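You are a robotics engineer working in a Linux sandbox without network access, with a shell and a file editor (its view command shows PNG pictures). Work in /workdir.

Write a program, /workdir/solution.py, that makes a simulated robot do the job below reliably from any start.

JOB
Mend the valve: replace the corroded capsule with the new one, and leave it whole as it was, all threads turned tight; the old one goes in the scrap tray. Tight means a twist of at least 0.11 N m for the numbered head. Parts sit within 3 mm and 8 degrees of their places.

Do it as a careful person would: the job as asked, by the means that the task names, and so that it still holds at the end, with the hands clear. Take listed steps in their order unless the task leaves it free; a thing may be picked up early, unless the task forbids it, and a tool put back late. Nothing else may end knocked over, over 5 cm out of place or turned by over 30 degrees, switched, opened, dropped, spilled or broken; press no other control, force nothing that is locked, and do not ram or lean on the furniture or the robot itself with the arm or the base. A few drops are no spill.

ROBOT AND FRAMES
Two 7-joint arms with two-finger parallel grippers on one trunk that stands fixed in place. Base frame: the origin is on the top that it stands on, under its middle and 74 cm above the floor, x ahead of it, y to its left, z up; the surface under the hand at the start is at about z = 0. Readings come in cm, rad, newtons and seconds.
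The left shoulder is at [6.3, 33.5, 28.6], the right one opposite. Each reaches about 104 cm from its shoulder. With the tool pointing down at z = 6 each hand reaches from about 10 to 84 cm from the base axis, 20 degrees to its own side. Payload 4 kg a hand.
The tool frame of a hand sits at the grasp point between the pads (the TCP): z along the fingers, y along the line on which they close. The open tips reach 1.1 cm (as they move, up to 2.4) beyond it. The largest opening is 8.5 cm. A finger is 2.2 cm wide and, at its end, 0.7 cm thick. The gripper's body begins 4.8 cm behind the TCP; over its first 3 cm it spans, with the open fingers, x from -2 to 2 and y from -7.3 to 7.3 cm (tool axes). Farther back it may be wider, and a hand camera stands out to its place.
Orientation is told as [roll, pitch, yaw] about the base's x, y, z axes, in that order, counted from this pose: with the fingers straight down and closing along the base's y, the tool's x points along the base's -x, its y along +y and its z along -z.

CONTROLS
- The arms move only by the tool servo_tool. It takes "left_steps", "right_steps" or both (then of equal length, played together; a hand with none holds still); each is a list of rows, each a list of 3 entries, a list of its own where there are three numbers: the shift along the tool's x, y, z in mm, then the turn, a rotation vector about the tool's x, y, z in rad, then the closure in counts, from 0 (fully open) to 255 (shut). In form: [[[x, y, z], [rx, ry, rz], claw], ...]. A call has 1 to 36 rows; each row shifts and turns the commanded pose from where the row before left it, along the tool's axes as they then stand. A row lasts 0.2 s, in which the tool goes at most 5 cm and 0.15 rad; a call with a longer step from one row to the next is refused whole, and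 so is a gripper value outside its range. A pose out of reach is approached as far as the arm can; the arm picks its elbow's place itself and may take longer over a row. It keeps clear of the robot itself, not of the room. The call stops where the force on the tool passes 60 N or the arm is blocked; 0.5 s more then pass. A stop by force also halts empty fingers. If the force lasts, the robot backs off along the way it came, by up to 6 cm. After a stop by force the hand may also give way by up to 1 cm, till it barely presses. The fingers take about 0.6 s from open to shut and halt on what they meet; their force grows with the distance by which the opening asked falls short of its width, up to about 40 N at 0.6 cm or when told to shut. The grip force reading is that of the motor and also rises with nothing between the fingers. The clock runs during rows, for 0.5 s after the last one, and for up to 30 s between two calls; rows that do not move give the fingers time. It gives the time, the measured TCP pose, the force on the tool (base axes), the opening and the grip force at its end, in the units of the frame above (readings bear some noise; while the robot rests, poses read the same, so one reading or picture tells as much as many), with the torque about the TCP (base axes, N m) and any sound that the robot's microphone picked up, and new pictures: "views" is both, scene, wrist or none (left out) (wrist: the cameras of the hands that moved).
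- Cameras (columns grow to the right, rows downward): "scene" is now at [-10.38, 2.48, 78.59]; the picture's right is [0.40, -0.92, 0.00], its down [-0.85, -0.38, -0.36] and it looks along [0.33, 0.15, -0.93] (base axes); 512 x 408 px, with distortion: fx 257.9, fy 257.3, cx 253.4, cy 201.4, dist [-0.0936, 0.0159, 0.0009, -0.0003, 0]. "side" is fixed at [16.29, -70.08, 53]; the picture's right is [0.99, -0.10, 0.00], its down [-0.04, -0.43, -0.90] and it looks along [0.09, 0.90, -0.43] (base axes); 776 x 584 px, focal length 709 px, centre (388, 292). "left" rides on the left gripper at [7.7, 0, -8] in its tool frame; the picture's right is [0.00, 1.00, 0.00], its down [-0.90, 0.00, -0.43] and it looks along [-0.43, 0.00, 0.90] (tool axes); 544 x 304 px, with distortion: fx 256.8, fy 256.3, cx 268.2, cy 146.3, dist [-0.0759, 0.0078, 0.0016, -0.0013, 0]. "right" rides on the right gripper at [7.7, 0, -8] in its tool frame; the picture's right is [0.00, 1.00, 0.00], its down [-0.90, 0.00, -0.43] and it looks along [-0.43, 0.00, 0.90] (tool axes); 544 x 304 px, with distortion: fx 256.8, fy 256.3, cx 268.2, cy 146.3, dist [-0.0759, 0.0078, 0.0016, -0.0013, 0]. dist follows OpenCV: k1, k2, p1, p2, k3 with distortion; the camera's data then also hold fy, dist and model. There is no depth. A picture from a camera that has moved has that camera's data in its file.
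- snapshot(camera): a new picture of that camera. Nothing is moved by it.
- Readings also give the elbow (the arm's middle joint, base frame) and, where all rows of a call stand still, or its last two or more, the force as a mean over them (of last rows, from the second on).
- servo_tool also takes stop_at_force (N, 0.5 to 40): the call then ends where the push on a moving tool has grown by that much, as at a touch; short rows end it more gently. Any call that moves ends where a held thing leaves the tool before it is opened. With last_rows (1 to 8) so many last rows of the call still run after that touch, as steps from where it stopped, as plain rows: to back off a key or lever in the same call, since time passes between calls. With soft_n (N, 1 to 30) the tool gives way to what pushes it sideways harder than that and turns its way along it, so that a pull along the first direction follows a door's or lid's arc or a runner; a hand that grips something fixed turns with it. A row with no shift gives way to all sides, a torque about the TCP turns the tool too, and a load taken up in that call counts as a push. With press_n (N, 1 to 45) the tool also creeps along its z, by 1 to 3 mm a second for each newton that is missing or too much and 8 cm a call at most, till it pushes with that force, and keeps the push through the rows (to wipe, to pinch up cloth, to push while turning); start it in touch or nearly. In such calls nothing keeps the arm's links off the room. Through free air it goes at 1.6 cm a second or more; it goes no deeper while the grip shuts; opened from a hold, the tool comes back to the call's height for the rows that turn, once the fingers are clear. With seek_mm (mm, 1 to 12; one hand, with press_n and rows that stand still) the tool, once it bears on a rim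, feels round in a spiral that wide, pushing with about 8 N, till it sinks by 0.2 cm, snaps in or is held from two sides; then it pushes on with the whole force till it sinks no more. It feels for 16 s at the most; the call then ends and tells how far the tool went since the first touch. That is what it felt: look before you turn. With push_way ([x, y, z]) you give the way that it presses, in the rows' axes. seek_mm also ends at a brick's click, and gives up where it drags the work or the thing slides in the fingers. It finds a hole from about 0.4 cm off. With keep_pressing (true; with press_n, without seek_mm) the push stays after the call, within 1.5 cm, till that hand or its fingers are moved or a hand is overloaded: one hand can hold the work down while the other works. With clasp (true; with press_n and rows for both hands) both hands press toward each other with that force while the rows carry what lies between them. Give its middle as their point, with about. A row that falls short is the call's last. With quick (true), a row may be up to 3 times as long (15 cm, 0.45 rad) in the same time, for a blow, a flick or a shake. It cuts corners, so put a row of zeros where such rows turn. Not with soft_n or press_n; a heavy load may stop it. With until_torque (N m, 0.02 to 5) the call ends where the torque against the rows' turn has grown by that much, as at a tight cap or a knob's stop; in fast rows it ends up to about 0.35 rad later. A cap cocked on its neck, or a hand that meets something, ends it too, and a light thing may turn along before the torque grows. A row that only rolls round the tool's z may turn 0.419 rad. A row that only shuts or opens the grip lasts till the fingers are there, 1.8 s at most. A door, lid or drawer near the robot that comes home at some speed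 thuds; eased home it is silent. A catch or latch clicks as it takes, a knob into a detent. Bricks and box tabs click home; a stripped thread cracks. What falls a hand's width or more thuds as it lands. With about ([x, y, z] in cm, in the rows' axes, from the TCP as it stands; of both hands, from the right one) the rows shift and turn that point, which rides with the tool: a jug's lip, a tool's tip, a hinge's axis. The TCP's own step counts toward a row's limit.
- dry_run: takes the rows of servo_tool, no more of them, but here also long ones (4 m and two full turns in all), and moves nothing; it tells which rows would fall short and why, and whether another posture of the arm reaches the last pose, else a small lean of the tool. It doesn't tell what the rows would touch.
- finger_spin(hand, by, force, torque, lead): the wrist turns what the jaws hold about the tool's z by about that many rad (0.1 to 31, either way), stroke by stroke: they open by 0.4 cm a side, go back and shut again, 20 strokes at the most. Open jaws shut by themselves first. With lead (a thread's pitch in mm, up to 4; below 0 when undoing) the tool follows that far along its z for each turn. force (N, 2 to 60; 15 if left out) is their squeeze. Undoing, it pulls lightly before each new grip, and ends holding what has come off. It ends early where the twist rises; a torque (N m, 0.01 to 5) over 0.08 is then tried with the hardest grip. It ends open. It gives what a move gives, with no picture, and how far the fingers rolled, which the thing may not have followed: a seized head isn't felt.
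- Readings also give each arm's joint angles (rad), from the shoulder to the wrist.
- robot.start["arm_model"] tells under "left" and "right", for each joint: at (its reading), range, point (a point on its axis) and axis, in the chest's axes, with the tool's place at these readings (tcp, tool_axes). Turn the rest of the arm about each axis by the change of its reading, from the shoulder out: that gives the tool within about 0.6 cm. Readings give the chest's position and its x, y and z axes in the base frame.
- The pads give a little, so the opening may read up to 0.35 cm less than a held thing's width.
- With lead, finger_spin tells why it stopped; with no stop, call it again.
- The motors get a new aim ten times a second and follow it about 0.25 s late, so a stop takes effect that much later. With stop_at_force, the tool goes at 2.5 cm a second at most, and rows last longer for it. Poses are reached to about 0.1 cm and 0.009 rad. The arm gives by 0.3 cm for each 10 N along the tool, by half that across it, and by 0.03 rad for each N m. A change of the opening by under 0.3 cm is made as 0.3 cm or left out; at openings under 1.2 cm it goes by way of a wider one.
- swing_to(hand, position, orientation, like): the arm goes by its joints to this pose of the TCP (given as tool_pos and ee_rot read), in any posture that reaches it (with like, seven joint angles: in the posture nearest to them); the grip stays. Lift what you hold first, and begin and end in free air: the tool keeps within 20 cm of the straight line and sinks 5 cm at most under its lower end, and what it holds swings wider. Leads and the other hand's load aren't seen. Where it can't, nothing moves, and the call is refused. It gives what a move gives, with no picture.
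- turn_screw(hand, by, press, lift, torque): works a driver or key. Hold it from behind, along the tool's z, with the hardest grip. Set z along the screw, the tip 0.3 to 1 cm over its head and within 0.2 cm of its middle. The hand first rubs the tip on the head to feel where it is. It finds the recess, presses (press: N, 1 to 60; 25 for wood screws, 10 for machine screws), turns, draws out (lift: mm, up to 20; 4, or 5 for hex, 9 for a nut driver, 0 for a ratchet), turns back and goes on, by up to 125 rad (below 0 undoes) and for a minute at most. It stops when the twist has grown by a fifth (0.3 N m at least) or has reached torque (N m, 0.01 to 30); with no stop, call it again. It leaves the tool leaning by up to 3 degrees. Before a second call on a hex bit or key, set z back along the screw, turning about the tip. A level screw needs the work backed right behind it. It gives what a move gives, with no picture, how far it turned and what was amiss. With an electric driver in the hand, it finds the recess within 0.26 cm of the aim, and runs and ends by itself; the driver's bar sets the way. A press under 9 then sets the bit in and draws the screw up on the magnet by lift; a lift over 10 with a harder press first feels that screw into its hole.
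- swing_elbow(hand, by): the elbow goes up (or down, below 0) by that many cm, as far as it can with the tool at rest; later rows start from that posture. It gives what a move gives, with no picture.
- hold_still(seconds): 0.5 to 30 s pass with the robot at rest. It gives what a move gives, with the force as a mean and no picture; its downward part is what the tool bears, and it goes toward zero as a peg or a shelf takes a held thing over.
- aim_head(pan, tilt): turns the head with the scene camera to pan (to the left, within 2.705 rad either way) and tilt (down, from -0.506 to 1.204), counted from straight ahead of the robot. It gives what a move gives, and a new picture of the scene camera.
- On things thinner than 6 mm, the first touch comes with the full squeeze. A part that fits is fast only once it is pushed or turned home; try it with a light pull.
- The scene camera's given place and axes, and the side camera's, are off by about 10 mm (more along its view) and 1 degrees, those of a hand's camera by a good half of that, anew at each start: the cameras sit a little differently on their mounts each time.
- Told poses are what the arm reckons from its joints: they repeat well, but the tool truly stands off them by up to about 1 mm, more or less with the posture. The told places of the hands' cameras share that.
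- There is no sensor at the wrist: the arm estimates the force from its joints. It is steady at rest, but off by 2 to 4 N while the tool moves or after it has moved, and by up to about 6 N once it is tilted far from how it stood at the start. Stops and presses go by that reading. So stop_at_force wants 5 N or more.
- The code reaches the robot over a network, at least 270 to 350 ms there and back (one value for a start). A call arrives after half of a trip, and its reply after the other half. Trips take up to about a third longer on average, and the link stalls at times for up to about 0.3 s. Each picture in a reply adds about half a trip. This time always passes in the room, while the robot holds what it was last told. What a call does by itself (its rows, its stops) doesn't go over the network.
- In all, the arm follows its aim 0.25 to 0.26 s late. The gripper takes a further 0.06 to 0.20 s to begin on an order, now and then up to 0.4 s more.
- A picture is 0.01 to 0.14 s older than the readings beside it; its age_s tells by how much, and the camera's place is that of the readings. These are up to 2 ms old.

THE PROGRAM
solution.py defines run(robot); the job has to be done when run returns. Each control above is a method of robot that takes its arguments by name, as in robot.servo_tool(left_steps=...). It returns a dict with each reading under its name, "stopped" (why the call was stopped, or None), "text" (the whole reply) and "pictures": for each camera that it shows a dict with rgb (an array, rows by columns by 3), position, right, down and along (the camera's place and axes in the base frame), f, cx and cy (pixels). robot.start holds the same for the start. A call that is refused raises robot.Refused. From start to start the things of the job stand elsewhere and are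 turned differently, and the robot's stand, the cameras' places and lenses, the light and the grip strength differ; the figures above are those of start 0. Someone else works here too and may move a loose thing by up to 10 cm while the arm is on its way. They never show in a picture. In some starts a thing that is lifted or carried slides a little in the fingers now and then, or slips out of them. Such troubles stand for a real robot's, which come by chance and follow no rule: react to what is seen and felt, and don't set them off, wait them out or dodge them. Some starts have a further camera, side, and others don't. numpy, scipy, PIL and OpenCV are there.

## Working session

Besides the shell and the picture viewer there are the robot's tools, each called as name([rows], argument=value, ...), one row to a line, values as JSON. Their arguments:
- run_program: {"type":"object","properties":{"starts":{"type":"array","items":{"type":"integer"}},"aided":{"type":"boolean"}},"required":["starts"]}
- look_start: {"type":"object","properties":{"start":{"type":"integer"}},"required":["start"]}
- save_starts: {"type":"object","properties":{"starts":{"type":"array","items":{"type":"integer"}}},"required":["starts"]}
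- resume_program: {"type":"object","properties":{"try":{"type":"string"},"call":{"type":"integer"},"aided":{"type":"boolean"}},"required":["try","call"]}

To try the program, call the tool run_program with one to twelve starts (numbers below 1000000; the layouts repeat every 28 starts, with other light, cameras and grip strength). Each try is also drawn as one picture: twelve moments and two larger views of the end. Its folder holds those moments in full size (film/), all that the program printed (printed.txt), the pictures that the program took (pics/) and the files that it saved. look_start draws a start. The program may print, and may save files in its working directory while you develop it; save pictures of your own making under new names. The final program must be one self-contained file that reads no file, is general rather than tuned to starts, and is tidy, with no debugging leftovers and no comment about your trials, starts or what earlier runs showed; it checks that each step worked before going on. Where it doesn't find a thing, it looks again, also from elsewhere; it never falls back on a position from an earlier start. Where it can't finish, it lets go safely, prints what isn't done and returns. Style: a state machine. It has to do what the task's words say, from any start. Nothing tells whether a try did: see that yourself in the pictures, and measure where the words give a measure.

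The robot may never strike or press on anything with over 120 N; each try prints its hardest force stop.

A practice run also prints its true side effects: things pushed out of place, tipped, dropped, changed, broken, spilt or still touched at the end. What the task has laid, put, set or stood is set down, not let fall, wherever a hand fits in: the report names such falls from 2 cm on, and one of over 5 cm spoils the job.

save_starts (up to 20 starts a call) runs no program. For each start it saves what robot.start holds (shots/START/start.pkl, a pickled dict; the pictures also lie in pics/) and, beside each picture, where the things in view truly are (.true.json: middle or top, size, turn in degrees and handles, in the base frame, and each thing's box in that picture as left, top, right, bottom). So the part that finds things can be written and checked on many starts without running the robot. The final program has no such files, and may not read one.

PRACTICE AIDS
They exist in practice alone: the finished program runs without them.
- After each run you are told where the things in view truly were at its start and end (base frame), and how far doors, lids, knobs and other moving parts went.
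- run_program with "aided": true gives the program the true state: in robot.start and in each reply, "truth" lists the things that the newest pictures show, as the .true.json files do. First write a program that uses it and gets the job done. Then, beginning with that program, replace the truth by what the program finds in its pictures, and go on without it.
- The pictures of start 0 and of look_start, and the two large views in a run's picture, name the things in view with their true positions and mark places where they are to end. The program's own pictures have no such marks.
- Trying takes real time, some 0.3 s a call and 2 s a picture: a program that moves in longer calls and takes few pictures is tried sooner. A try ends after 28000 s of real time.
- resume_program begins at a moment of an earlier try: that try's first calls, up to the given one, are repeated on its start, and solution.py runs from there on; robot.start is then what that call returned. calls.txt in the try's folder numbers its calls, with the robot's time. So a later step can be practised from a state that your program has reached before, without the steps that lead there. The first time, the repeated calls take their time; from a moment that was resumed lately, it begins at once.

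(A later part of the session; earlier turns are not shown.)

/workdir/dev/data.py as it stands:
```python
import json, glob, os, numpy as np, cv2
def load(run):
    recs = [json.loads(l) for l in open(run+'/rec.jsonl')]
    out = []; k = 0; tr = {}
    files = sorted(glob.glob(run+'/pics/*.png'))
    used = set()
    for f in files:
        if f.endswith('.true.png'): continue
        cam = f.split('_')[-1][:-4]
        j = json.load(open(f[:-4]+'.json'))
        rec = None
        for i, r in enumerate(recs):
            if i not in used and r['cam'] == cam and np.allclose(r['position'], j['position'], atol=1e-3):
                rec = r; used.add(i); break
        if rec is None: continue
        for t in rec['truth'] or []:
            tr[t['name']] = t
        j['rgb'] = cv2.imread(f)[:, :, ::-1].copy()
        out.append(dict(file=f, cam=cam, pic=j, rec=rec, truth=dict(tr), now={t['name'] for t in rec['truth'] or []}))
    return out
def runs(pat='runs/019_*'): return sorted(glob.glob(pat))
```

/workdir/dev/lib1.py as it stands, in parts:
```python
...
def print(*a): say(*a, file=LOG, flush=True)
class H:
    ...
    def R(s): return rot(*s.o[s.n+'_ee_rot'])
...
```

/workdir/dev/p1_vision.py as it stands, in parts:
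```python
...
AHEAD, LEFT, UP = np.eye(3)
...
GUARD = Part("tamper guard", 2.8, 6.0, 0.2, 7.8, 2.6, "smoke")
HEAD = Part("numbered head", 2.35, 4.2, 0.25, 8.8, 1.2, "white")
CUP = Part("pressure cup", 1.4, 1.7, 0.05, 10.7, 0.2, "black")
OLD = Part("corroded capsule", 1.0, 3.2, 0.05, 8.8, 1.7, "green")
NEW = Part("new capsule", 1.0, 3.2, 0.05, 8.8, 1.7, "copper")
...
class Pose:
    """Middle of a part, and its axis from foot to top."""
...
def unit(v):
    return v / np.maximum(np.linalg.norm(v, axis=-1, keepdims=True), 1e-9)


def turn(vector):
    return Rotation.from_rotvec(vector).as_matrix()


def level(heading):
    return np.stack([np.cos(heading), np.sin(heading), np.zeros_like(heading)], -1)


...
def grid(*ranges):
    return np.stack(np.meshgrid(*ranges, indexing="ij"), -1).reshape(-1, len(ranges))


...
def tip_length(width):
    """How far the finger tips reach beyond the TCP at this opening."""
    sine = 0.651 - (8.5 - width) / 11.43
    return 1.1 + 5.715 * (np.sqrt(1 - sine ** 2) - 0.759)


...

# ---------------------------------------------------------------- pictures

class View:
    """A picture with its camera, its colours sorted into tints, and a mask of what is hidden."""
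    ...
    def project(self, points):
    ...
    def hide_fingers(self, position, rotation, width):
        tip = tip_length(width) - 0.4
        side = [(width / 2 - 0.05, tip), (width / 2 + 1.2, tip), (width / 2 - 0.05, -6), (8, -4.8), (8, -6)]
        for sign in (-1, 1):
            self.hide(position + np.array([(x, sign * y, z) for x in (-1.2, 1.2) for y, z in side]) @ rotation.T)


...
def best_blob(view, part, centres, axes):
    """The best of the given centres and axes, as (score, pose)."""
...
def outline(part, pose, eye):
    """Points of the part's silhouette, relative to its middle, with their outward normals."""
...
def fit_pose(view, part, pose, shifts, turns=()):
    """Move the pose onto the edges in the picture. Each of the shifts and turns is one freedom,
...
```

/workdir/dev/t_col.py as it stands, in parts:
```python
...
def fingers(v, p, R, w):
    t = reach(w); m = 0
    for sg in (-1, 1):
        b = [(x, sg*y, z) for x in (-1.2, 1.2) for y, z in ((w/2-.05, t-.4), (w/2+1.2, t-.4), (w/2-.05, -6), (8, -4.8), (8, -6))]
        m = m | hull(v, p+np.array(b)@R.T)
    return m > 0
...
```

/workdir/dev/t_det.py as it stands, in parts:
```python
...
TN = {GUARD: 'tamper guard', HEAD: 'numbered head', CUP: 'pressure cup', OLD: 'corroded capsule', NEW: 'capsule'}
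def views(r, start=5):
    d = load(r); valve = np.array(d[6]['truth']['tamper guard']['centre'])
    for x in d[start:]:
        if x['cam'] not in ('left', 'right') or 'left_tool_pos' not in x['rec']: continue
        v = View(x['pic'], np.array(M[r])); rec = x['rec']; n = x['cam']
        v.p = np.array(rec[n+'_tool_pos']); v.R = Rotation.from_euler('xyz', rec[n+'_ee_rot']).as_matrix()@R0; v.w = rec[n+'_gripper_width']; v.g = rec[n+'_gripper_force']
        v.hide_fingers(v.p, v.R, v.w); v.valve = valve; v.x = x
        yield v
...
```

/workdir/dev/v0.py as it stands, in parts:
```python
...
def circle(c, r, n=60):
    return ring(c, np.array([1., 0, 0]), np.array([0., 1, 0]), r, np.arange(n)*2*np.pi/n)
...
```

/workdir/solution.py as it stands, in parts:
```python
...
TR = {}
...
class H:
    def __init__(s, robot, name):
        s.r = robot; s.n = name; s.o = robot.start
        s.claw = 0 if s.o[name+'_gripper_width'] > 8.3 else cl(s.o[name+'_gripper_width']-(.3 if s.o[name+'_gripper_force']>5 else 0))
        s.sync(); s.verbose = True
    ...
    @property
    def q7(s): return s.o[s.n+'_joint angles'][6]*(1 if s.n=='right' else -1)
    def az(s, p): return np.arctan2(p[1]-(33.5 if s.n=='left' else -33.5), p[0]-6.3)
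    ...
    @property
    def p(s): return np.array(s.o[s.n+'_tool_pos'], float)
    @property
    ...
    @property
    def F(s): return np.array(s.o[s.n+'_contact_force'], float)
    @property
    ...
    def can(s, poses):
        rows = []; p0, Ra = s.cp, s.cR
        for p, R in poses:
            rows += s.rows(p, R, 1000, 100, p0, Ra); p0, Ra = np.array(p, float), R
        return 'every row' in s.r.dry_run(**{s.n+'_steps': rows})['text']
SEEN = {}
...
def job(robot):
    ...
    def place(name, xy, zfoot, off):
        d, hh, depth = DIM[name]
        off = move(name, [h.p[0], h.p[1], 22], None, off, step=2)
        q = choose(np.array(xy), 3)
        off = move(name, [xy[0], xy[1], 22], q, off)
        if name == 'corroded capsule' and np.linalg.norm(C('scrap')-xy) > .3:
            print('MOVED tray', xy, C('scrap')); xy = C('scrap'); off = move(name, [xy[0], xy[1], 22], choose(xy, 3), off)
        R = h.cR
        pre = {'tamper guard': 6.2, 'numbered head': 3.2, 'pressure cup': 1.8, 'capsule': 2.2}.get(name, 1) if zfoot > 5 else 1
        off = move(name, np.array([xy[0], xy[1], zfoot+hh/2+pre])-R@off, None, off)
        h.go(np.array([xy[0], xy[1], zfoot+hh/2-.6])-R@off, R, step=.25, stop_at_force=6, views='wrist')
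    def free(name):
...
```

```bash
cd /workdir && cat > dev/t_hand.py <<'EOF'
from t_det import *
np.set_printoptions(precision=2, suppress=True, linewidth=200)
DEP = {GUARD: 3.2, HEAD: 2.9, CUP: 1.4, OLD: 1.35, NEW: 1.35}
def in_hand(view, part, pose, R):
    shifts = grid(np.arange(-.4, .41, .1), [0], np.arange(-.4, 1.5, .1))@R.T
    sc, b = best_blob(view, part, pose.centre+shifts, [pose.axis])
    fits = [fit_pose(view, part, p, [R[:, 0]*.2, R[:, 2]*.4, R[:, 1]*.03], [R[:, 1]*.03]) for p in (pose, b) if p]
    return (sc, *max(fits, key=lambda f: f[0]))
E = {}; ims = []
for r in runs():
    for v in views(r):
        if v.g < 8: continue
        T = v.x['truth']
        for part in TN:
            t = T.get(TN[part])
            if t is None or TN[part] not in v.x['now']: continue
            c = np.array(t['centre']); loc = v.R.T@(c-v.p)
            if np.linalg.norm(loc) > 4 or abs(v.w-2*part.radius) > .3: continue
            z0 = tip_length(2*part.radius)-DEP[part]+part.height/2
            sc, q, pose = in_hand(v, part, Pose(v.p+v.R@[0, 0, z0], -v.R[:, 2]), v.R)
            e = v.R.T@(pose.centre-c); tilt = np.degrees((v.R.T@pose.axis)[0])
            E.setdefault(part.name, []).append(np.r_[sc, q, e, tilt, loc[0], loc[2]-z0])
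            if abs(e[0]) > .15 or abs(e[2]) > .3:
                print(part.name, v.x['file'][9:], np.round([sc, q], 2), e, round(tilt, 1), 'true', loc-[0, 0, z0])
                im = v.picture['rgb'][:, :, ::-1]; im = cv2.resize(im, None, fx=2, fy=2)
                for P, col in ((pose, (0, 255, 0)), (Pose(c, UP), (0, 0, 255))):
                    for p in v.project(P.centre+outline(part, P, v.origin)[0]): cv2.circle(im, tuple(np.round(p*2+.5).astype(int)), 1, col, -1)
                ims.append(im[208:608, 370:710])
for k, a in E.items():
    a = np.array(a); print(k, len(a), 'blob', np.percentile(a[:, 0], [0, 10, 50]), 'edge', np.percentile(a[:, 1], [0, 10, 50]), 'mean', a[:, 2:].mean(0), 'sd', a[:, 2:].std(0))
ims = ims[::max(1, len(ims)//15)][:15]; ims += [ims[0]*0]*(-len(ims) % 5)
cv2.imwrite('v/m1.png', np.vstack([np.hstack(ims[i:i+5]) for i in range(0, len(ims), 5)]))
EOF
time python dev/t_hand.py | tail -60
```

```text
corroded capsule start22/pics/132_left.png [0.91 0.74] [-0.2  -0.01  0.15] 1.0 true [ 0.02  0.01 -0.01]
corroded capsule start22/pics/133_left.png [0.94 0.76] [-0.43  0.06  0.37] -0.2 true [ 0.01 -0.04  0.06]
corroded capsule start22/pics/134_left.png [0.93 0.75] [-0.35  0.07  0.28] -0.0 true [ 0.02 -0.06  0.  ]
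new capsule start22/pics/145_left.png [1.   0.87] [-0.16  0.04  0.12] 0.7 true [ 0.08 -0.03 -0.02]
new capsule start22/pics/146_left.png [1.   0.88] [-0.19  0.    0.1 ] 0.6 true [ 0.1  -0.   -0.05]
new capsule start22/pics/147_left.png [1.   0.85] [-0.19  0.03  0.1 ] 0.6 true [ 0.11 -0.01  0.  ]
tamper guard start22/pics/231_left.png [0.55 0.51] [-0.53 -0.04  1.16] 1.3 true [ 0.04  0.05 -0.2 ]
corroded capsule start23/pics/127_left.png [0.74 0.61] [-0.23  0.04  0.11] 1.3 true [-0.02 -0.04  0.05]
corroded capsule start23/pics/129_left.png [0.81 0.68] [-0.16 -0.    0.11] 1.0 true [-0.03  0.    0.01]
new capsule start23/pics/143_left.png [1.   0.86] [-0.21  0.06  0.1 ] 0.9 true [ 0.01 -0.07  0.01]
tamper guard start24/pics/033_left.png [0.98 0.72] [-0.37 -0.03  0.17] -0.2 true [-0.02  0.04  0.  ]
corroded capsule start24/pics/127_left.png [0.83 0.58] [ 0.15  0.01 -0.18] -0.8 true [-0.02 -0.01  0.  ]
corroded capsule start24/pics/130_left.png [0.97 0.78] [-0.17  0.03  0.1 ] 0.9 true [ 0.01 -0.03 -0.05]
corroded capsule start24/pics/131_left.png [0.97 0.75] [-0.19  0.05  0.14] -0.3 true [-0.09 -0.03  0.01]
new capsule start24/pics/147_left.png [1.   0.87] [-0.22  0.05  0.14] 0.3 true [ 0.17 -0.02  0.02]
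new capsule start24/pics/149_left.png [1.   0.86] [-0.17 -0.01  0.13] 0.4 true [0.13 0.02 0.03]
tamper guard start26/pics/031_right.png [0.95 0.39] [-0.35  0.02  0.02] 0.8 true [ 0.07 -0.03 -0.03]
corroded capsule start26/pics/135_right.png [1.   0.89] [-0.18 -0.01  0.09] 0.8 true [-0.01 -0.02 -0.06]
new capsule start26/pics/149_right.png [1.   0.94] [-0.17 -0.04  0.15] 1.0 true [-0.04  0.05 -0.04]
new capsule start26/pics/150_right.png [1.   0.88] [-0.18 -0.05  0.14] 1.0 true [-0.07  0.04 -0.04]
new capsule start26/pics/152_right.png [1.   0.87] [-0.24 -0.07  0.21] -0.6 true [-0.04  0.06 -0.05]
tamper guard start26/pics/229_right.png [0.92 0.49] [-0.37  0.02  0.08] 1.0 true [ 0.11 -0.03  0.05]
tamper guard start27/pics/032_left.png [0.97 0.61] [-0.42  0.03  0.19] 0.3 true [ 0.05 -0.04 -0.03]
corroded capsule start27/pics/127_left.png [0.92 0.46] [-0.71 -0.    0.69] 1.9 true [ 0.08 -0.01 -0.01]
corroded capsule start27/pics/128_left.png [0.9  0.71] [-0.24 -0.01  0.24] 0.7 true [ 0.12 -0.   -0.06]
corroded capsule start27/pics/131_left.png [0.86 0.77] [-0.22  0.01  0.18] 0.6 true [ 0.12 -0.01 -0.02]
corroded capsule start27/pics/132_left.png [0.85 0.62] [-0.5   0.05  0.56] 0.1 true [ 0.12 -0.06 -0.06]
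corroded capsule start27/pics/133_left.png [0.84 0.65] [-0.21  0.    0.22] 0.6 true [ 0.09 -0.01 -0.04]
new capsule start27/pics/162_left.png [0.93 0.47] [-0.41 -0.02  0.37] 0.6 true [-0.05  0.02 -0.01]
pressure cup start27/pics/172_left.png [0.72 0.45] [ 0.17 -0.05 -0.11] 0.0 true [ 0.03  0.04 -0.01]
tamper guard start27/pics/240_left.png [0.98 0.66] [-0.32 -0.01  0.11] 1.1 true [-0.01  0.01  0.04]
tamper guard start28/pics/034_right.png [0.87 0.61] [-0.42  0.01  0.18] 0.5 true [ 0.04 -0.01 -0.03]
corroded capsule start28/pics/134_right.png [0.82 0.45] [-0.52  0.03  0.42] 0.9 true [ 0.07 -0.02  0.02]
corroded capsule start28/pics/137_right.png [0.92 0.88] [-0.22  0.04  0.21] 0.7 true [ 0.06 -0.04 -0.04]
corroded capsule start28/pics/138_right.png [0.89 0.84] [-0.18 -0.03 -0.01] 1.0 true [0.07 0.04 0.04]
corroded capsule start28/pics/140_right.png [0.87 0.76] [-0.16  0.02  0.08] 1.0 true [ 0.04 -0.01  0.02]
new capsule start28/pics/151_right.png [1.   0.86] [-0.18 -0.01  0.08] 0.5 true [ 0.1   0.03 -0.02]
new capsule start28/pics/153_right.png [1.   0.87] [-0.19  0.04  0.12] 0.4 true [ 0.11 -0.02 -0.01]
new capsule start28/pics/155_right.png [1.   0.85] [-0.27 -0.    0.25] -1.1 true [ 0.08  0.   -0.02]
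new capsule start28/pics/156_right.png [1.  0.6] [-0.69  0.04  0.68] 2.0 true [ 0.07 -0.04 -0.02]
tamper guard start28/pics/225_right.png [0.86 0.57] [-0.35  0.05  0.15] 0.6 true [ 0.05 -0.05 -0.12]
tamper guard start30/pics/031_left.png [0.93 0.82] [-0.37  0.02  0.21] 0.5 true [ 0.08 -0.01 -0.03]
corroded capsule start30/pics/126_left.png [0.63 0.45] [-0.46  0.04  0.51] 0.2 true [ 0.06 -0.04 -0.06]
corroded capsule start30/pics/131_left.png [0.71 0.63] [-0.17 -0.01  0.2 ] 0.3 true [ 0.1   0.02 -0.06]
new capsule start30/pics/146_left.png [1.   0.53] [-0.67 -0.04  0.72] 1.9 true [0.03 0.04 0.09]
pressure cup start30/pics/162_left.png [0.96 0.7 ] [ 0.15  0.02 -0.04] 0.3 true [0.03 0.01 0.01]
tamper guard start37/pics/033_left.png [0.99 0.69] [-0.34  0.03  0.09] 0.7 true [ 0.11 -0.04 -0.03]
numbered head start37/pics/112_left.png [0.72 0.47] [-0.23 -0.04 -1.48] 0.3 true [0.04 0.04 1.34]
corroded capsule start37/pics/134_left.png [0.82 0.43] [-0.6   0.    0.58] 1.0 true [0.09 0.01 0.03]
corroded capsule start37/pics/141_left.png [0.9  0.54] [-0.31  0.04  0.26] 1.1 true [ 0.17 -0.05  0.02]
new capsule start37/pics/154_left.png [1.   0.88] [-0.21  0.04  0.13] 0.4 true [ 0.17 -0.02  0.1 ]
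new capsule start37/pics/155_left.png [1.  0.9] [-0.16 -0.02  0.08] 0.2 true [0.18 0.02 0.06]
new capsule start37/pics/156_left.png [1.   0.51] [-0.6   0.06  0.51] 0.6 true [ 0.16 -0.04  0.09]
numbered head start37/pics/183_left.png [0.62 0.53] [-0.41 -0.01  0.26] 0.1 true [0.14 0.02 0.59]
tamper guard start37/pics/225_left.png [0.99 0.67] [-0.32  0.03  0.07] 1.2 true [ 0.02 -0.03 -0.01]
tamper guard 117 blob [0.35 0.77 0.86] edge [0.39 0.54 0.68] mean [-0.04  0.   -0.05  0.16  0.02 -0.02] sd [0.14 0.03 0.14 0.39 0.06 0.07]
numbered head 102 blob [0.52 0.64 0.94] edge [0.43 0.61 0.84] mean [-0.01 -0.   -0.05 -0.11  0.01  0.06] sd [0.08 0.04 0.16 0.34 0.08 0.26]
pressure cup 100 blob [0.02 0.72 0.97] edge [0.15 0.46 0.75] mean [ 0.04  0.   -0.07  0.07  0.    0.04] sd [0.06 0.04 0.04 0.14 0.07 0.12]
corroded capsule 55 blob [0.59 0.7  0.84] edge [0.36 0.44 0.71] mean [-0.18  0.01  0.15  0.74  0.02 -0.01] sd [0.19 0.04 0.19 0.62 0.07 0.04]
new capsule 46 blob [0.86 0.98 1.  ] edge [0.47 0.52 0.87] mean [-0.16  0.01  0.13  0.42  0.03  0.02] sd [0.16 0.04 0.17 0.54 0.09 0.05]
real	0m20.786s
user	0m20.140s
sys	0m0.441s
```

View /workdir/v/m1.png

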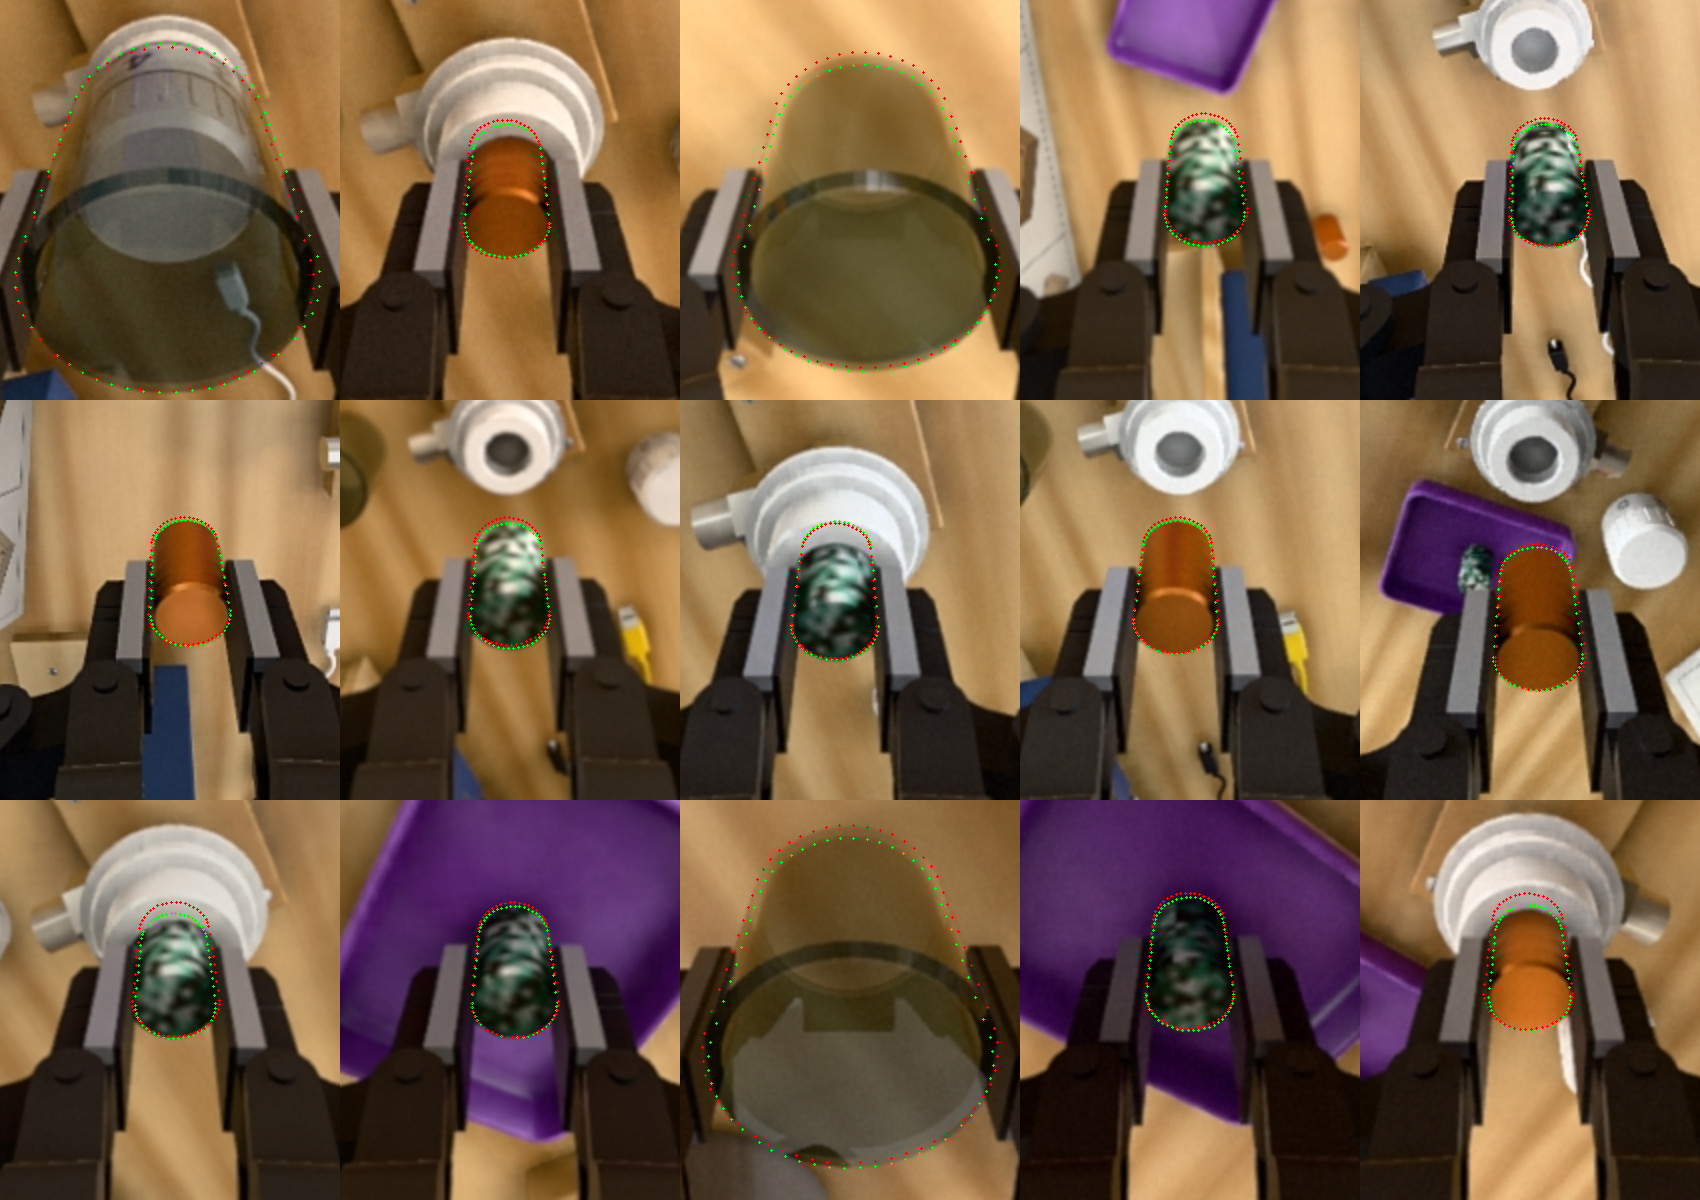

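```bash
cd /workdir && cat > dev/p2_arm.py <<'EOF'


# ---------------------------------------------------------------- the arms

DOWN = np.diag([-1.0, 1.0, -1.0])
SHOULDERS = {"left": np.array([6.3, 33.5, 28.6]), "right": np.array([6.3, -33.5, 28.6])}
TRAVEL_Z = 22.0
HIGH_Z = 33.0
TOUCH = 6.0


def tool_rotation(yaw, pitch=0.0):
    """The fingers close along a level line; the pitch leans the hand about that line."""
    return turn(yaw * UP) @ DOWN @ turn(pitch * LEFT)


def yaw_and_pitch(rotation):
    return np.arctan2(-rotation[0, 1], rotation[1, 1]), np.arctan2(rotation[2, 0], -rotation[2, 2])


def wrapped(angle):
    return (angle + np.pi) % (2 * np.pi) - np.pi


class Slipped(Exception):
    """The held part has left the fingers."""


class Arm:
    """One arm, with the pose that it was last told (goal, goal_rotation) and its camera."""

    def __init__(self, robot, side):
        self.robot, self.side = robot, side
        self.sign = 1 if side == "right" else -1
        self.shoulder = SHOULDERS[side]
        self.mount = np.zeros(6)
        self.read(robot.start)
        self.goal, self.goal_rotation = self.position, self.rotation
        self.opening = min(self.width, 8.5)

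    def read(self, reply):
        self.reply = reply
        value = lambda name: np.array(reply[f"{self.side}_{name}"], float)
        self.position, self.force, self.moment = value("tool_pos"), value("contact_force"), value("moment")
        self.rotation = Rotation.from_euler("xyz", value("ee_rot")).as_matrix() @ DOWN
        self.width = float(value("gripper_width"))
        self.last_joint = self.sign * value("joint angles")[6]

    def bearing(self, position):
        return np.arctan2(position[1] - self.shoulder[1], position[0] - self.shoulder[0])

    def facing(self, position, wrist, pitch=0.0):
        """The tool's rotation at a position, with the last joint about this far from its middle."""
        return tool_rotation(self.bearing(position) + np.pi + wrist, pitch)

    def wrist_at(self, position, rotation):
        return wrapped(yaw_and_pitch(rotation)[0] - self.bearing(position) - np.pi)

    @property
    def wrist(self):
        return self.last_joint + wrapped(self.wrist_at(self.goal, self.goal_rotation) - self.last_joint)

    def rows(self, poses, step, angle=0.13):
        """Rows that lead straight from the goal through the poses."""
        rows, position, rotation = [], self.goal, self.goal_rotation
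        closure = int(np.clip(round(255 * (1 - self.opening / 8.5)), 0, 255))
        for next_position, next_rotation in poses:
            shift = next_position - position
            spin = Rotation.from_matrix(rotation.T @ next_rotation).as_rotvec()
            count = int(max(np.linalg.norm(shift) / step, np.linalg.norm(spin) / angle)) + 1
            for i in range(count):
                local = shift @ rotation @ turn(spin * i / count)
                rows.append([(10 * local / count).tolist(), (spin / count).tolist(), closure])
            position, rotation = next_position, next_rotation
        return rows

    def follow(self, poses, step=4.0, angle=0.13, **limits):
        """Go through the poses. Returns False if the arm was stopped on the way."""
        rows, start = self.rows(poses, step, angle), self.goal
        for first in range(0, len(rows), 36):
            self.read(self.robot.servo_tool(**{f"{self.side}_steps": rows[first:first + 36]}, **limits))
            if self.reply["stopped"]:
                break
        position, rotation = poses[-1]
        arrived = not self.reply["stopped"] and "out of reach" not in self.reply["text"]
        if arrived:
            trust = 0.3 if np.linalg.norm(self.force) < 4 else 0.0
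            error = Rotation.from_matrix(rotation.T @ self.rotation).as_rotvec()
            self.goal = position + trust * (self.position - position)
            self.goal_rotation = rotation @ turn(trust * error)
        elif "stop_at_force" in limits and np.allclose(rotation, self.goal_rotation, atol=0.03):
            way = unit(position - start)
            self.goal, self.goal_rotation = start + way * ((self.position - start) @ way), rotation
        else:
            self.goal, self.goal_rotation = self.position, self.rotation
        if "left the tool" in (self.reply["stopped"] or ""):
            raise Slipped()
        return arrived

    def move(self, position, rotation=None, **options):
        return self.follow([(position, self.goal_rotation if rotation is None else rotation)], **options)

    def feel(self, position, rotation=None, force=TOUCH, step=0.25):
        """Move slowly; returns False if something was touched before the end."""
        return self.move(position, rotation, step=step, stop_at_force=force)

    def route(self, position, rotation):
        """Poses that lead up, round the shoulder at a safe height, and down to the target."""
        height = max(self.goal[2], position[2], TRAVEL_Z)
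        ends = [(np.linalg.norm((p - self.shoulder)[:2]), self.bearing(p), wrist, yaw_and_pitch(r)[1])
                for p, r, wrist in ((self.goal, self.goal_rotation, self.wrist),
                                    (position, rotation, self.wrist_at(position, rotation)))]
        change = abs(np.subtract(*ends)) / [3.5, 3.5 / max(ends[0][0], ends[1][0]), 0.11, 0.11]
        poses = []
        for radius, bearing, wrist, pitch in np.linspace(*ends, int(np.linalg.norm(change)) + 2):
            place = np.r_[(self.shoulder + radius * level(bearing))[:2], height]
            poses.append((place, self.facing(place, wrist, pitch)))
        return poses + [(position, rotation)]

    def travel(self, position, rotation):
        return self.follow(self.route(position, rotation), step=4.5, angle=0.145)

    def reaches(self, poses):
        """Whether the arm can travel to the first of the poses and go straight on through the others."""
        route = self.route(*poses[0])
        rows = self.rows(route[:-1:4] + route[-2:] + list(poses[1:]), 1000, 10)
        return "every row" in self.robot.dry_run(**{f"{self.side}_steps": rows})["text"]

    def set_fingers(self, opening):
        self.opening = float(np.clip(opening, 0, 8.5))
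        rows = self.rows([(self.goal, self.goal_rotation)], 1)
        self.read(self.robot.servo_tool(**{f"{self.side}_steps": rows}))

    def rest(self, seconds=0.5):
        self.read(self.robot.hold_still(seconds=seconds))

    def look(self):
        view = View(self.robot.snapshot(camera=self.side)["pictures"][self.side], self.mount)
        view.hide_fingers(self.position, self.rotation, self.width)
        return view

    def retire(self):
        """Out of the way of the other arm and of the scene camera."""
        place = np.array([36.0, -56.0 * self.sign, 42.0])
        self.travel(place, self.facing(place, np.clip(self.wrist, -1, 1)))
EOF
cat > dev/spy.py <<'EOF'


# ======== development only
import json as _json
_LOG = open('log.txt', 'w'); _REC = open('rec.jsonl', 'w'); TR = {}; _SEEN = {}
def log(*a): print(*[np.round(x, 2) if isinstance(x, (np.ndarray, float)) else x for x in a], file=_LOG, flush=True)
def C(n): return np.array(TR[n].get('centre', TR[n].get('top')), float)
TN = {GUARD: 'tamper guard', HEAD: 'numbered head', CUP: 'pressure cup', OLD: 'corroded capsule', NEW: 'capsule'}
class Spy:
    def __init__(s, robot):
        s.r = robot; s.start = robot.start; s.Refused = robot.Refused; s.n = 0; s.last = {}; s.note('start', {}, robot.start)
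    def note(s, name, k, o):
        s.last.update({a: b for a, b in o.items() if a.startswith(('left_', 'right_'))})
        for cam, pc in (o.get('pictures') or {}).items():
            _REC.write(_json.dumps(dict(cam=cam, position=list(map(float, pc['position'])), clock=o.get('clock'), truth=o.get('truth'), **s.last))+'\n'); _REC.flush()
        for t in o.get('truth') or []:
            TR[t['name']] = t
            if not any(w in t['name'] for w in ('lead', 'shirt', 'leaflet', 'cloth')) and t['name'] != 'scrap':
                key = (t.get('centre', t.get('top')), t.get('yaw'), t.get('tilt'))
                if _SEEN.get(t['name']) != key: _SEEN[t['name']] = key; log('      T', s.n, t['name'], *key)
        if name == 'servo_tool':
            n = 'left' if 'left_steps' in k else 'right'
            extra = [l[:150] for l in o['text'].split('\n') if not l.startswith(('left_', 'right_', 'chest', 'head pan', 'clock', 'right joints', 'left joints')) and l != o['stopped']]
            if extra or o['stopped'] or VERBOSE:
                log('   #', s.n, n[0], o['clock'], o[n+'_tool_pos'], o[n+'_ee_rot'], 'F', o[n+'_contact_force'], 'Mz', o[n+'_moment'][2], 'w', o[n+'_gripper_width'], (o['stopped'] or '').replace('the force on the tool changed by as much as was asked', 'TOUCH').split(';')[0][:110], extra or '')
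    def __getattr__(s, name):
        def call(**k):
            o = getattr(s.r, name)(**k); s.n += 1; s.note(name, k, o)
            return o
        return call
VERBOSE = False
EOF
cat > dev/e_tol.py <<'EOF'
def run(robot):
    robot = Spy(robot)
    v = C('numbered head')*[1, 1, 0]
    side = max(SHOULDERS, key=lambda n: min(np.linalg.norm((SHOULDERS[n]-q)[:2]) for q in (v, C('capsule'))))
    Arm(robot, 'left' if side == 'right' else 'right').retire()
    a = Arm(robot, side); Q = .8*a.sign; R = a.facing(v, Q)
    s = np.array([30., v[1]-22, 0]) if side == 'left' else np.array([30., -6, 0])
    for w in (8.5, 4, 0):
        a.set_fingers(w); a.travel(s+[0, 0, 5], a.facing(s, Q)); a.feel(s); log('table', a.width, a.position[2], tip_length(a.width), a.force); a.move(s+[0, 0, 5])
    def tcp(part, foot): return v+UP*(foot+part.bare+tip_length(2*part.radius))
    def trials(part, foot, pre):
        for d in (0, .1, .15, .2, .25, .3, .4):
            res = []
            for k, sg in ((0, 1), (0, -1), (1, 1)):
                a.move(tcp(part, foot)+UP*(pre+.5)+R[:, k]*d*sg, R)
                a.look(); c = C(TN[part])-v
                a.feel(a.goal-UP*(pre+1))
                res.append((np.round(R.T@c, 2)[:2].tolist(), round(float(a.position[2]-tcp(part, foot)[2]), 2), np.round(a.force@R).tolist()))
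                a.move(a.goal*[1, 1, 0]+UP*(tcp(part, foot)[2]+pre+.5), step=1)
            log(part.name, d, res)
    spots = [v+[0, -20, 0], v+[9, -20, 0], v+[9, -12, 0]]
    for i, part in enumerate((GUARD, HEAD, CUP, OLD)):
        a.set_fingers(2*part.radius+1.6); a.travel(tcp(part, part.seat), R); a.set_fingers(2*part.radius-.4)
        if part == GUARD:
            a.set_fingers(0); a.move(a.goal+UP*2.5, step=.2); a.move(a.goal+UP*4)
            trials(part, part.seat, 5.5)
        if part == HEAD:
            for k in range(7):
                a.set_fingers(5.9); a.follow([(v+UP*a.goal[2], a.facing(v, q)) for q in np.linspace(a.wrist, -1.6, 4)[1:]]); a.set_fingers(4.3)
                z = a.goal[2]
                a.follow([(v+UP*(z+.15*t), a.facing(v, -1.6+np.pi*t)) for t in (.25, .5, .75, 1)])
            a.travel(v+UP*22, R); a.look()
            trials(part, 9.7+.15, 2.8)
        if part == CUP: a.move(a.goal+UP*2); trials(part, part.seat, 1.4)
        if part == OLD: a.move(a.goal+UP*2); trials(part, part.seat, 1.5); break
        a.travel(spots[i]+tcp(part, 1.5)-v, a.facing(spots[i], Q)); a.feel(a.goal-UP*2.5); a.set_fingers(2*part.radius+1.4)
EOF
cat dev/p1_vision.py dev/p2_arm.py dev/spy.py dev/e_tol.py > solution.py; python - <<'EOF'
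import json
for s in range(28):
    t={x['name']:x for x in json.load(open(f'/workdir/shots/{s}/pics/000_scene.true.json'))['things']}
    print(s, t['numbered head']['centre'][:2], t['capsule']['centre'][:2] if 'capsule' in t else None, t['scrap tray']['centre'][:2], end=' | ')
EOF
```

```text
0 [23.0, 9.0] [31.3, 9.0] [18.2, -3.4] | Traceback (most recent call last):
  File "<stdin>", line 4, in <module>
KeyError: 'scrap tray'
```

```bash
cd /workdir && python - <<'EOF'
import json, glob
for s in range(28):
    t={x['name']:x for f in glob.glob(f'shots/{s}/pics/*.true.json') for x in json.load(open(f))['things']}
    print(s, t['numbered head']['centre'][:2], t['capsule']['centre'][:2], t['scrap']['top'][:2], end=' | ')
EOF
```

```text
0 [23.0, 9.0] [31.3, 9.0] [18.2, -3.4] | 1 [23.0, -6.0] [36.3, -7.0] [26.3, -20.0] | 2 [23.0, -11.0] [32.1, -21.7] [11.1, -13.2] | 3 [23.0, 9.0] [15.5, 10.9] [24.8, -5.5] | 4 [23.0, 9.0] [3.4, 15.9] [18.1, -1.6] | 5 [23.0, 4.0] [8.3, 12.2] [21.0, -6.9] | 6 [23.0, -1.0] [14.1, 5.9] [34.5, -7.9] | 7 [23.0, 9.0] [6.8, 7.7] [30.5, -2.0] | 8 [23.0, -1.0] [22.1, 8.7] [16.7, -14.0] | 9 [18.4, 5.7] [32.9, 18.0] [14.2, -5.5] | 10 [23.0, -1.0] [29.0, 6.9] [21.1, -16.6] | 11 [23.0, 4.0] [14.2, -7.4] [26.8, -9.3] | 12 [23.0, 9.0] [16.3, 17.4] [27.3, -6.5] | 13 [23.0, -1.0] [18.0, 6.0] [33.2, -11.8] | 14 [23.0, -1.0] [24.8, 9.9] [27.0, -14.1] | 15 [23.0, 9.0] [15.1, 1.3] [28.2, -2.2] | 16 [23.0, 9.0] [42.4, 6.3] [22.7, -7.2] | 17 [23.0, -1.0] [29.4, 5.1] [20.1, -13.0] | 18 [23.0, 9.0] [8.2, 9.6] [29.1, -3.5] | 19 [23.0, -6.0] [18.7, 3.0] [13.5, -14.2] | 20 [23.0, 4.0] [21.6, 11.6] [18.4, -5.0] | 21 [23.0, -11.0] [31.9, 5.4] [37.9, -14.6] | 22 [23.0, 4.0] [36.4, 1.4] [24.2, -10.8] | 23 [23.0, -1.0] [5.1, -7.3] [21.5, -16.0] | 24 [23.0, 4.0] [41.4,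 3.1] [20.6, -10.7] | 25 [23.0, -11.0] [13.7, -9.4] [29.8, -24.3] | 26 [23.0, 9.0] [34.9, 12.0] [24.4, -2.2] | 27 [23.0, -11.0] [8.4, -19.1] [21.4, -24.9] | 
```

run_program(starts=[22], aided=true)

```text
start 22: the program crashed; ended at 421 s after 194 calls; force stops 0; side effects: none; picture: runs/020_start22/film.png
truly, at the start (base frame, cm): capsule middle [36.4, 1.4, 1.6], turned -149.0 degrees; numbered head middle [23.0, 4.0, 10.9], turned -90.0 degrees; tamper guard middle [23.0, 4.0, 10.8], turned -90.0 degrees; scrap top [24.2, -10.8, 0.4], turned -65.0 degrees; leaflet middle [53.5, -4.7, 13.3], turned -101.0 degrees; scrap tray middle [24.2, -10.8, 1.1], turned -65.0 degrees; white lead plug middle [24.8, 20.6, 0.7], turned -180.0 degrees; yellow lead plug middle [20.0, 24.7, 0.7], turned 180.0 degrees; white lead middle [24.6, 32.0, 0.3]; black lead plug middle [29.6, 36.4, 0.7], turned 180.0 degrees
truly, at the end (base frame, cm): capsule middle [36.4, 1.4, 1.6], turned -149.0 degrees; numbered head middle [23.0, 4.0, 11.8], turned 44.0 degrees; tamper guard middle [21.4, -20.0, 2.7], turned 0.0 degrees; scrap top [24.2, -10.7, 0.4], turned -65.0 degrees; scrap tray middle [24.2, -10.7, 1.1], turned -65.0 degrees; white lead plug middle [24.8, 20.6, 0.7], turned -180.0 degrees; yellow lead plug middle [20.0, 24.7, 0.7], turned 180.0 degrees; leaflet middle [53.5, -4.7, 13.3], turned -101.0 degrees; white lead middle [24.6, 32.0, 0.3]; black lead plug middle [29.6, 36.4, 0.7], turned 180.0 degrees; grey lead plug middle [24.8, 52.3, 0.7], turned 180.0 degrees; white lead plug middle [24.8, 43.5, 0.7], turned 0.0 degrees
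Traceback (most recent call last):
  File "solution.py", line 516, in run
    trials(part, 9.7+.15, 2.8)
    ~~~~~~^^^^^^^^^^^^^^^^^^^^
  File "solution.py", line 500, in trials
    a.feel(a.goal-UP*(pre+1))
    ~~~~~~^^^^^^^^^^^^^^^^^^^
  File "solution.py", line 412, in feel
    return self.move(position, rotation, step=step, stop_at_force=force)
           ~~~~~~~~~^^^^^^^^^^^^^^^^^^^^^^^^^^^^^^^^^^^^^^^^^^^^^^^^^^^^
  File "solution.py", line 408, in move
    return self.follow([(position, self.goal_rotation if rotation is None else rotation)], **options)
           ~~~~~~~~~~~^^^^^^^^^^^^^^^^^^^^^^^^^^^^^^^^^^^^^^^^^^^^^^^^^^^^^^^^^^^^^^^^^^^^^^^^^^^^^^^
  File "solution.py", line 404, in follow
    raise Slipped()
<run_path>.Slipped
```

```bash
cd /workdir && grep -v '      T' runs/020_start22/log.txt | grep -v TOUCH | cut -c1-260; tail -12 runs/020_start22/log.txt | cut -c1-260; tail -3 runs/020_start22/calls.txt | cut -c1-200; grep -n 'T .* tamper' runs/020_start22/log.txt | tail -3
```

```text
table 8.53 3.25 1.09 [0.1 1.5 0.8]
table 4.0 4.42 2.28 [0.2 2.  2. ]
table 0.0 2.36 2.45 [-0.2  1.6  1.3]
   # 18 r 43.4 [23.02, 4.05, 14.88] [0.003, 0.0, -1.189] F [0.3, 1.7, -1.3] Mz -0.12 w 5.55  ['heard: pop']
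tamper guard 0 [([0.0, 0.0], 0.12, [0.0, -1.0, -1.0]), ([-0.04, 0.09], 0.12, [0.0, -0.0, -1.0]), ([0.0, 0.0], 0.11, [0.0, 1.0, -1.0])]
tamper guard 0.1 [([0.09, 0.04], 0.12, [1.0, -0.0, -2.0]), ([-0.13, 0.06], 0.12, [2.0, 1.0, -2.0]), ([0.06, 0.13], 0.13, [2.0, -0.0, -1.0])]
tamper guard 0.15 [([0.09, 0.04], 0.34, [1.0, 1.0, -1.0]), ([-0.13, 0.06], 0.11, [3.0, -1.0, -1.0]), ([-0.07, 0.19], 0.11, [-1.0, -0.0, 0.0])]
tamper guard 0.2 [([0.19, 0.07], 2.32, [-0.0, 0.0, -1.0]), ([-0.22, 0.02], 1.77, [2.0, 1.0, 0.0]), ([-0.11, 0.28], 5.45, [1.0, -1.0, -1.0])]
tamper guard 0.25 [([0.22, -0.02], 5.7, [-0.0, 0.0, -1.0]), ([-0.26, 0.11], 1.79, [3.0, 1.0, -2.0]), ([-0.02, 0.32], 5.45, [0.0, 1.0, -1.0])]
tamper guard 0.3 [([0.32, 0.02], 5.67, [1.0, -0.0, -0.0]), ([-0.45, 0.04], 1.66, [6.0, 1.0, 1.0]), ([-0.11, 0.28], 5.39, [1.0, 1.0, 0.0])]
tamper guard 0.4 [([0.32, 0.02], 5.64, [-0.0, 0.0, -0.0]), ([-0.45, 0.04], 2.42, [4.0, -1.0, 0.0]), ([-0.06, 0.41], 5.35, [0.0, 0.0, -1.0])]
numbered head 0 [([-0.13, 0.06], 0.6, [2.0, 1.0, -2.0]), ([0.0, 0.0], 0.78, [1.0, 1.0, -0.0]), ([0.0, 0.0], 0.71, [0.0, 0.0, -0.0])]
numbered head 0.1 [([0.06, 0.13], 0.76, [0.0, 0.0, -1.0]), ([-0.13, 0.06], 0.85, [2.0, -0.0, -1.0]), ([0.06, 0.13], 1.0, [2.0, 0.0, -1.0])]
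numbered head 0.15 [([0.09, 0.04], 1.11, [-0.0, -3.0, -2.0]), ([-0.22, 0.02], 1.24, [5.0, -1.0, 2.0]), ([-0.07, 0.19], 1.41, [3.0, -3.0, -1.0])]
numbered head 0.2 [([0.22, -0.02], 1.65, [-1.0, -1.0, -0.0]), ([0.0, 0.0], 2.18, [4.0, 0.0, 1.0]), ([0.0, 0.0], 2.2, [1.0, -2.0, -1.0])]
   # 194 r 420.8 [23.1, 3.77, 16.41] [-0.002, 0.0, -1.194] F [-0.4, 1.4, 0.7] Mz -0.17 w 4.28 stopped in row 1 (right hand): the held thing left the tool 
   # 174 r 395.0 [22.97, 4.03, 14.64] [-0.003, 0.0, -1.189] F [-3.6, 2.1, 1.1] Mz -0.1 w 4.53 stopped in row 10 (right hand): TOUCH 
      T 175 numbered head [23.1, 4.1, 13.6] 46.0 1
numbered head 0.15 [([0.09, 0.04], 1.11, [-0.0, -3.0, -2.0]), ([-0.22, 0.02], 1.24, [5.0, -1.0, 2.0]), ([-0.07, 0.19], 1.41, [3.0, -3.0, -1.0])]
      T 176 numbered head [22.9, 4.2, 13.6] 46.0 1
      T 178 numbered head [23.0, 4.0, 11.8] 45.0 0
   # 178 r 400.8 [22.94, 4.06, 14.88] [-0.003, -0.002, -1.189] F [-0.7, -1.3, 0.1] Mz -0.12 w 4.56 stopped in row 9 (right hand): TOUCH 
      T 179 numbered head [23.0, 4.0, 11.8] 44.0 0
   # 182 r 406.3 [22.98, 4.02, 15.41] [-0.007, 0.002, -1.187] F [-1.1, 3.9, -0.7] Mz -0.16 w 4.56 stopped in row 8 (right hand): TOUCH 
   # 186 r 411.7 [22.98, 4.03, 15.43] [-0.01, 0.0, -1.187] F [-2.7, 0.2, 0.8] Mz -0.15 w 4.56 stopped in row 7 (right hand): TOUCH 
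numbered head 0.2 [([0.22, -0.02], 1.65, [-1.0, -1.0, -0.0]), ([0.0, 0.0], 2.18, [4.0, 0.0, 1.0]), ([0.0, 0.0], 2.2, [1.0, -2.0, -1.0])]
   # 190 r 416.9 [22.97, 4.04, 15.44] [-0.009, -0.007, -1.188] F [0.9, -2.4, -2.1] Mz -0.13 w 4.56 stopped in row 7 (right hand): TOUCH 
   # 194 r 420.8 [23.1, 3.77, 16.41] [-0.002, 0.0, -1.194] F [-0.4, 1.4, 0.7] Mz -0.17 w 4.28 stopped in row 1 (right hand): the held thing left the tool 
192 419.3 s servo_tool
193 419.7 s snapshot
194 420.8 s servo_tool
111:      T 105 tamper guard [22.9, -16.1, 5.1] -105.0 8
113:      T 106 tamper guard [21.3, -19.9, 2.7] 1.0 90
115:      T 107 tamper guard [21.4, -20.0, 2.7] 0.0 90
```

```bash
cd /workdir && python - <<'EOF'
s = open('dev/e_tol.py').read()
s = s.replace("    for w in (8.5, 4, 0):\n        a.set_fingers(w); a.travel(s+[0, 0, 5], a.facing(s, Q)); a.feel(s); log('table', a.width, a.position[2], tip_length(a.width), a.force); a.move(s+[0, 0, 5])\n", "")
s = s.replace("            trials(part, part.seat, 5.5)\n", "")
s = s.replace("""            trials(part, 9.7+.15, 2.8)
""", """            for d in (.5, .4, .3, .25, .2, .15):
                a.move(tcp(part, 9.85)+UP*3.3+R[:, 0]*d, R); a.look(); c = C(TN[part])-v
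                a.feel(a.goal-UP*3.8); a.look(); log('head', d, R.T@c, C(TN[part])-v, a.position[2]-tcp(part, 9.85)[2], a.force@R)
                if C(TN[part])[2] < 11.9:
                    a.follow([(v+UP*(a.goal[2]+.1), a.facing(v, Q+1))]); a.move(a.goal+UP*3); break
                a.move(a.goal+UP*3)
""")
s = s.replace("spots = [v+[0, -20, 0], v+[9, -20, 0], v+[9, -12, 0]]", "spots = [v+[12, -22, 0], v+[12, -14, 0], v+[11, -7, 0]]")
open('dev/e_tol.py','w').write(s)
EOF
cat dev/p1_vision.py dev/p2_arm.py dev/spy.py dev/e_tol.py > solution.py
```

```text
(no output)
```

run_program(starts=[3,11], aided=true)

```text
start 3: the program crashed; ended at 318 s after 169 calls; force stops 0; side effects: rv dial is still touched; picture: runs/021_start3/film.png
truly, at the start (base frame, cm): capsule middle [15.5, 10.9, 1.6], turned 171.0 degrees; numbered head middle [23.0, 9.0, 10.9], turned -90.0 degrees; tamper guard middle [23.0, 9.0, 10.8], turned -90.0 degrees; scrap top [24.8, -5.5, 0.4], turned -78.0 degrees; leaflet middle [53.4, 1.2, 13.3], turned -89.0 degrees; scrap tray middle [24.8, -5.5, 1.1], turned -78.0 degrees; black lead plug middle [29.6, 41.4, 0.7], turned 180.0 degrees; white lead plug middle [24.8, 48.5, 0.7], turned 0.0 degrees; white lead middle [24.6, 37.0, 0.3]; white lead plug middle [24.8, 25.6, 0.7], turned -180.0 degrees; yellow lead plug middle [20.0, 29.7, 0.7], turned 180.0 degrees
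truly, at the end (base frame, cm): capsule middle [15.5, 10.9, 1.6], turned 171.0 degrees; numbered head middle [23.1, 8.9, 12.9], turned -20.0 degrees; tamper guard middle [35.1, -13.0, 3.0], turned -123.0 degrees; scrap top [24.8, -5.5, 0.4], turned -78.0 degrees; scrap tray middle [24.8, -5.5, 1.1], turned -78.0 degrees; white lead plug middle [24.8, 25.6, 0.7], turned -180.0 degrees; yellow lead plug middle [20.0, 29.7, 0.7], turned 180.0 degrees; leaflet middle [53.4, 1.2, 13.3], turned -89.0 degrees; white lead middle [24.6, 37.0, 0.3]; black lead plug middle [29.6, 41.4, 0.7], turned 180.0 degrees; white lead plug middle [24.8, 48.5, 0.7], turned 0.0 degrees; grey lead plug middle [24.8, 57.3, 0.7], turned 180.0 degrees
Traceback (most recent call last):
  File "solution.py", line 520, in run
    if part == OLD: a.move(a.goal+UP*2); trials(part, part.seat, 1.5); break
                                         ~~~~~~^^^^^^^^^^^^^^^^^^^^^^
  File "solution.py", line 497, in trials
    a.look(); c = C(TN[part])-v
                  ~^^^^^^^^^^
  File "solution.py", line 459, in C
    def C(n): return np.array(TR[n].get('centre', TR[n].get('top')), float)
                              ~~^^^
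KeyError: 'corroded capsule'

start 11: the program ran to its end; ended at 438 s after 255 calls; force stops 0; side effects: rv old is still touched; picture: runs/021_start11/film.png
truly, at the start (base frame, cm): capsule middle [14.2, -7.4, 1.6], turned -80.0 degrees; numbered head middle [23.0, 4.0, 10.9], turned -90.0 degrees; tamper guard middle [23.0, 4.0, 10.8], turned -90.0 degrees; scrap top [26.8, -9.3, 0.4], turned -70.0 degrees; leaflet middle [53.0, -3.9, 13.3], turned -98.0 degrees; white lead plug middle [24.8, 20.6, 0.7], turned -180.0 degrees; scrap tray middle [26.8, -9.3, 1.1], turned -70.0 degrees; black lead plug middle [29.6, 36.4, 0.7], turned -180.0 degrees; yellow lead plug middle [20.0, 24.7, 0.7], turned -180.0 degrees; white lead middle [24.6, 32.0, 0.3]
truly, at the end (base frame, cm): capsule middle [14.2, -7.4, 1.6], turned -80.0 degrees; pressure cup middle [34.0, -3.0, 0.9], turned -81.0 degrees; numbered head middle [35.4, -9.3, 2.3], turned -118.0 degrees; tamper guard middle [34.9, -17.9, 3.0], turned -91.0 degrees; corroded capsule middle [22.6, 4.2, 12.5], turned -94.0 degrees; scrap top [26.4, -9.5, 0.4], turned -72.0 degrees; scrap tray middle [26.4, -9.5, 1.1], turned -72.0 degrees; white lead plug middle [24.8, 20.6, 0.7], turned -180.0 degrees; yellow lead plug middle [20.0, 24.7, 0.7], turned -180.0 degrees; leaflet middle [53.0, -3.9, 13.3], turned -98.0 degrees; white lead middle [24.6, 32.0, 0.3]; black lead plug middle [29.6, 36.4, 0.7], turned -180.0 degrees; white lead plug middle [24.8, 43.5, 0.7], turned 0.0 degrees
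```

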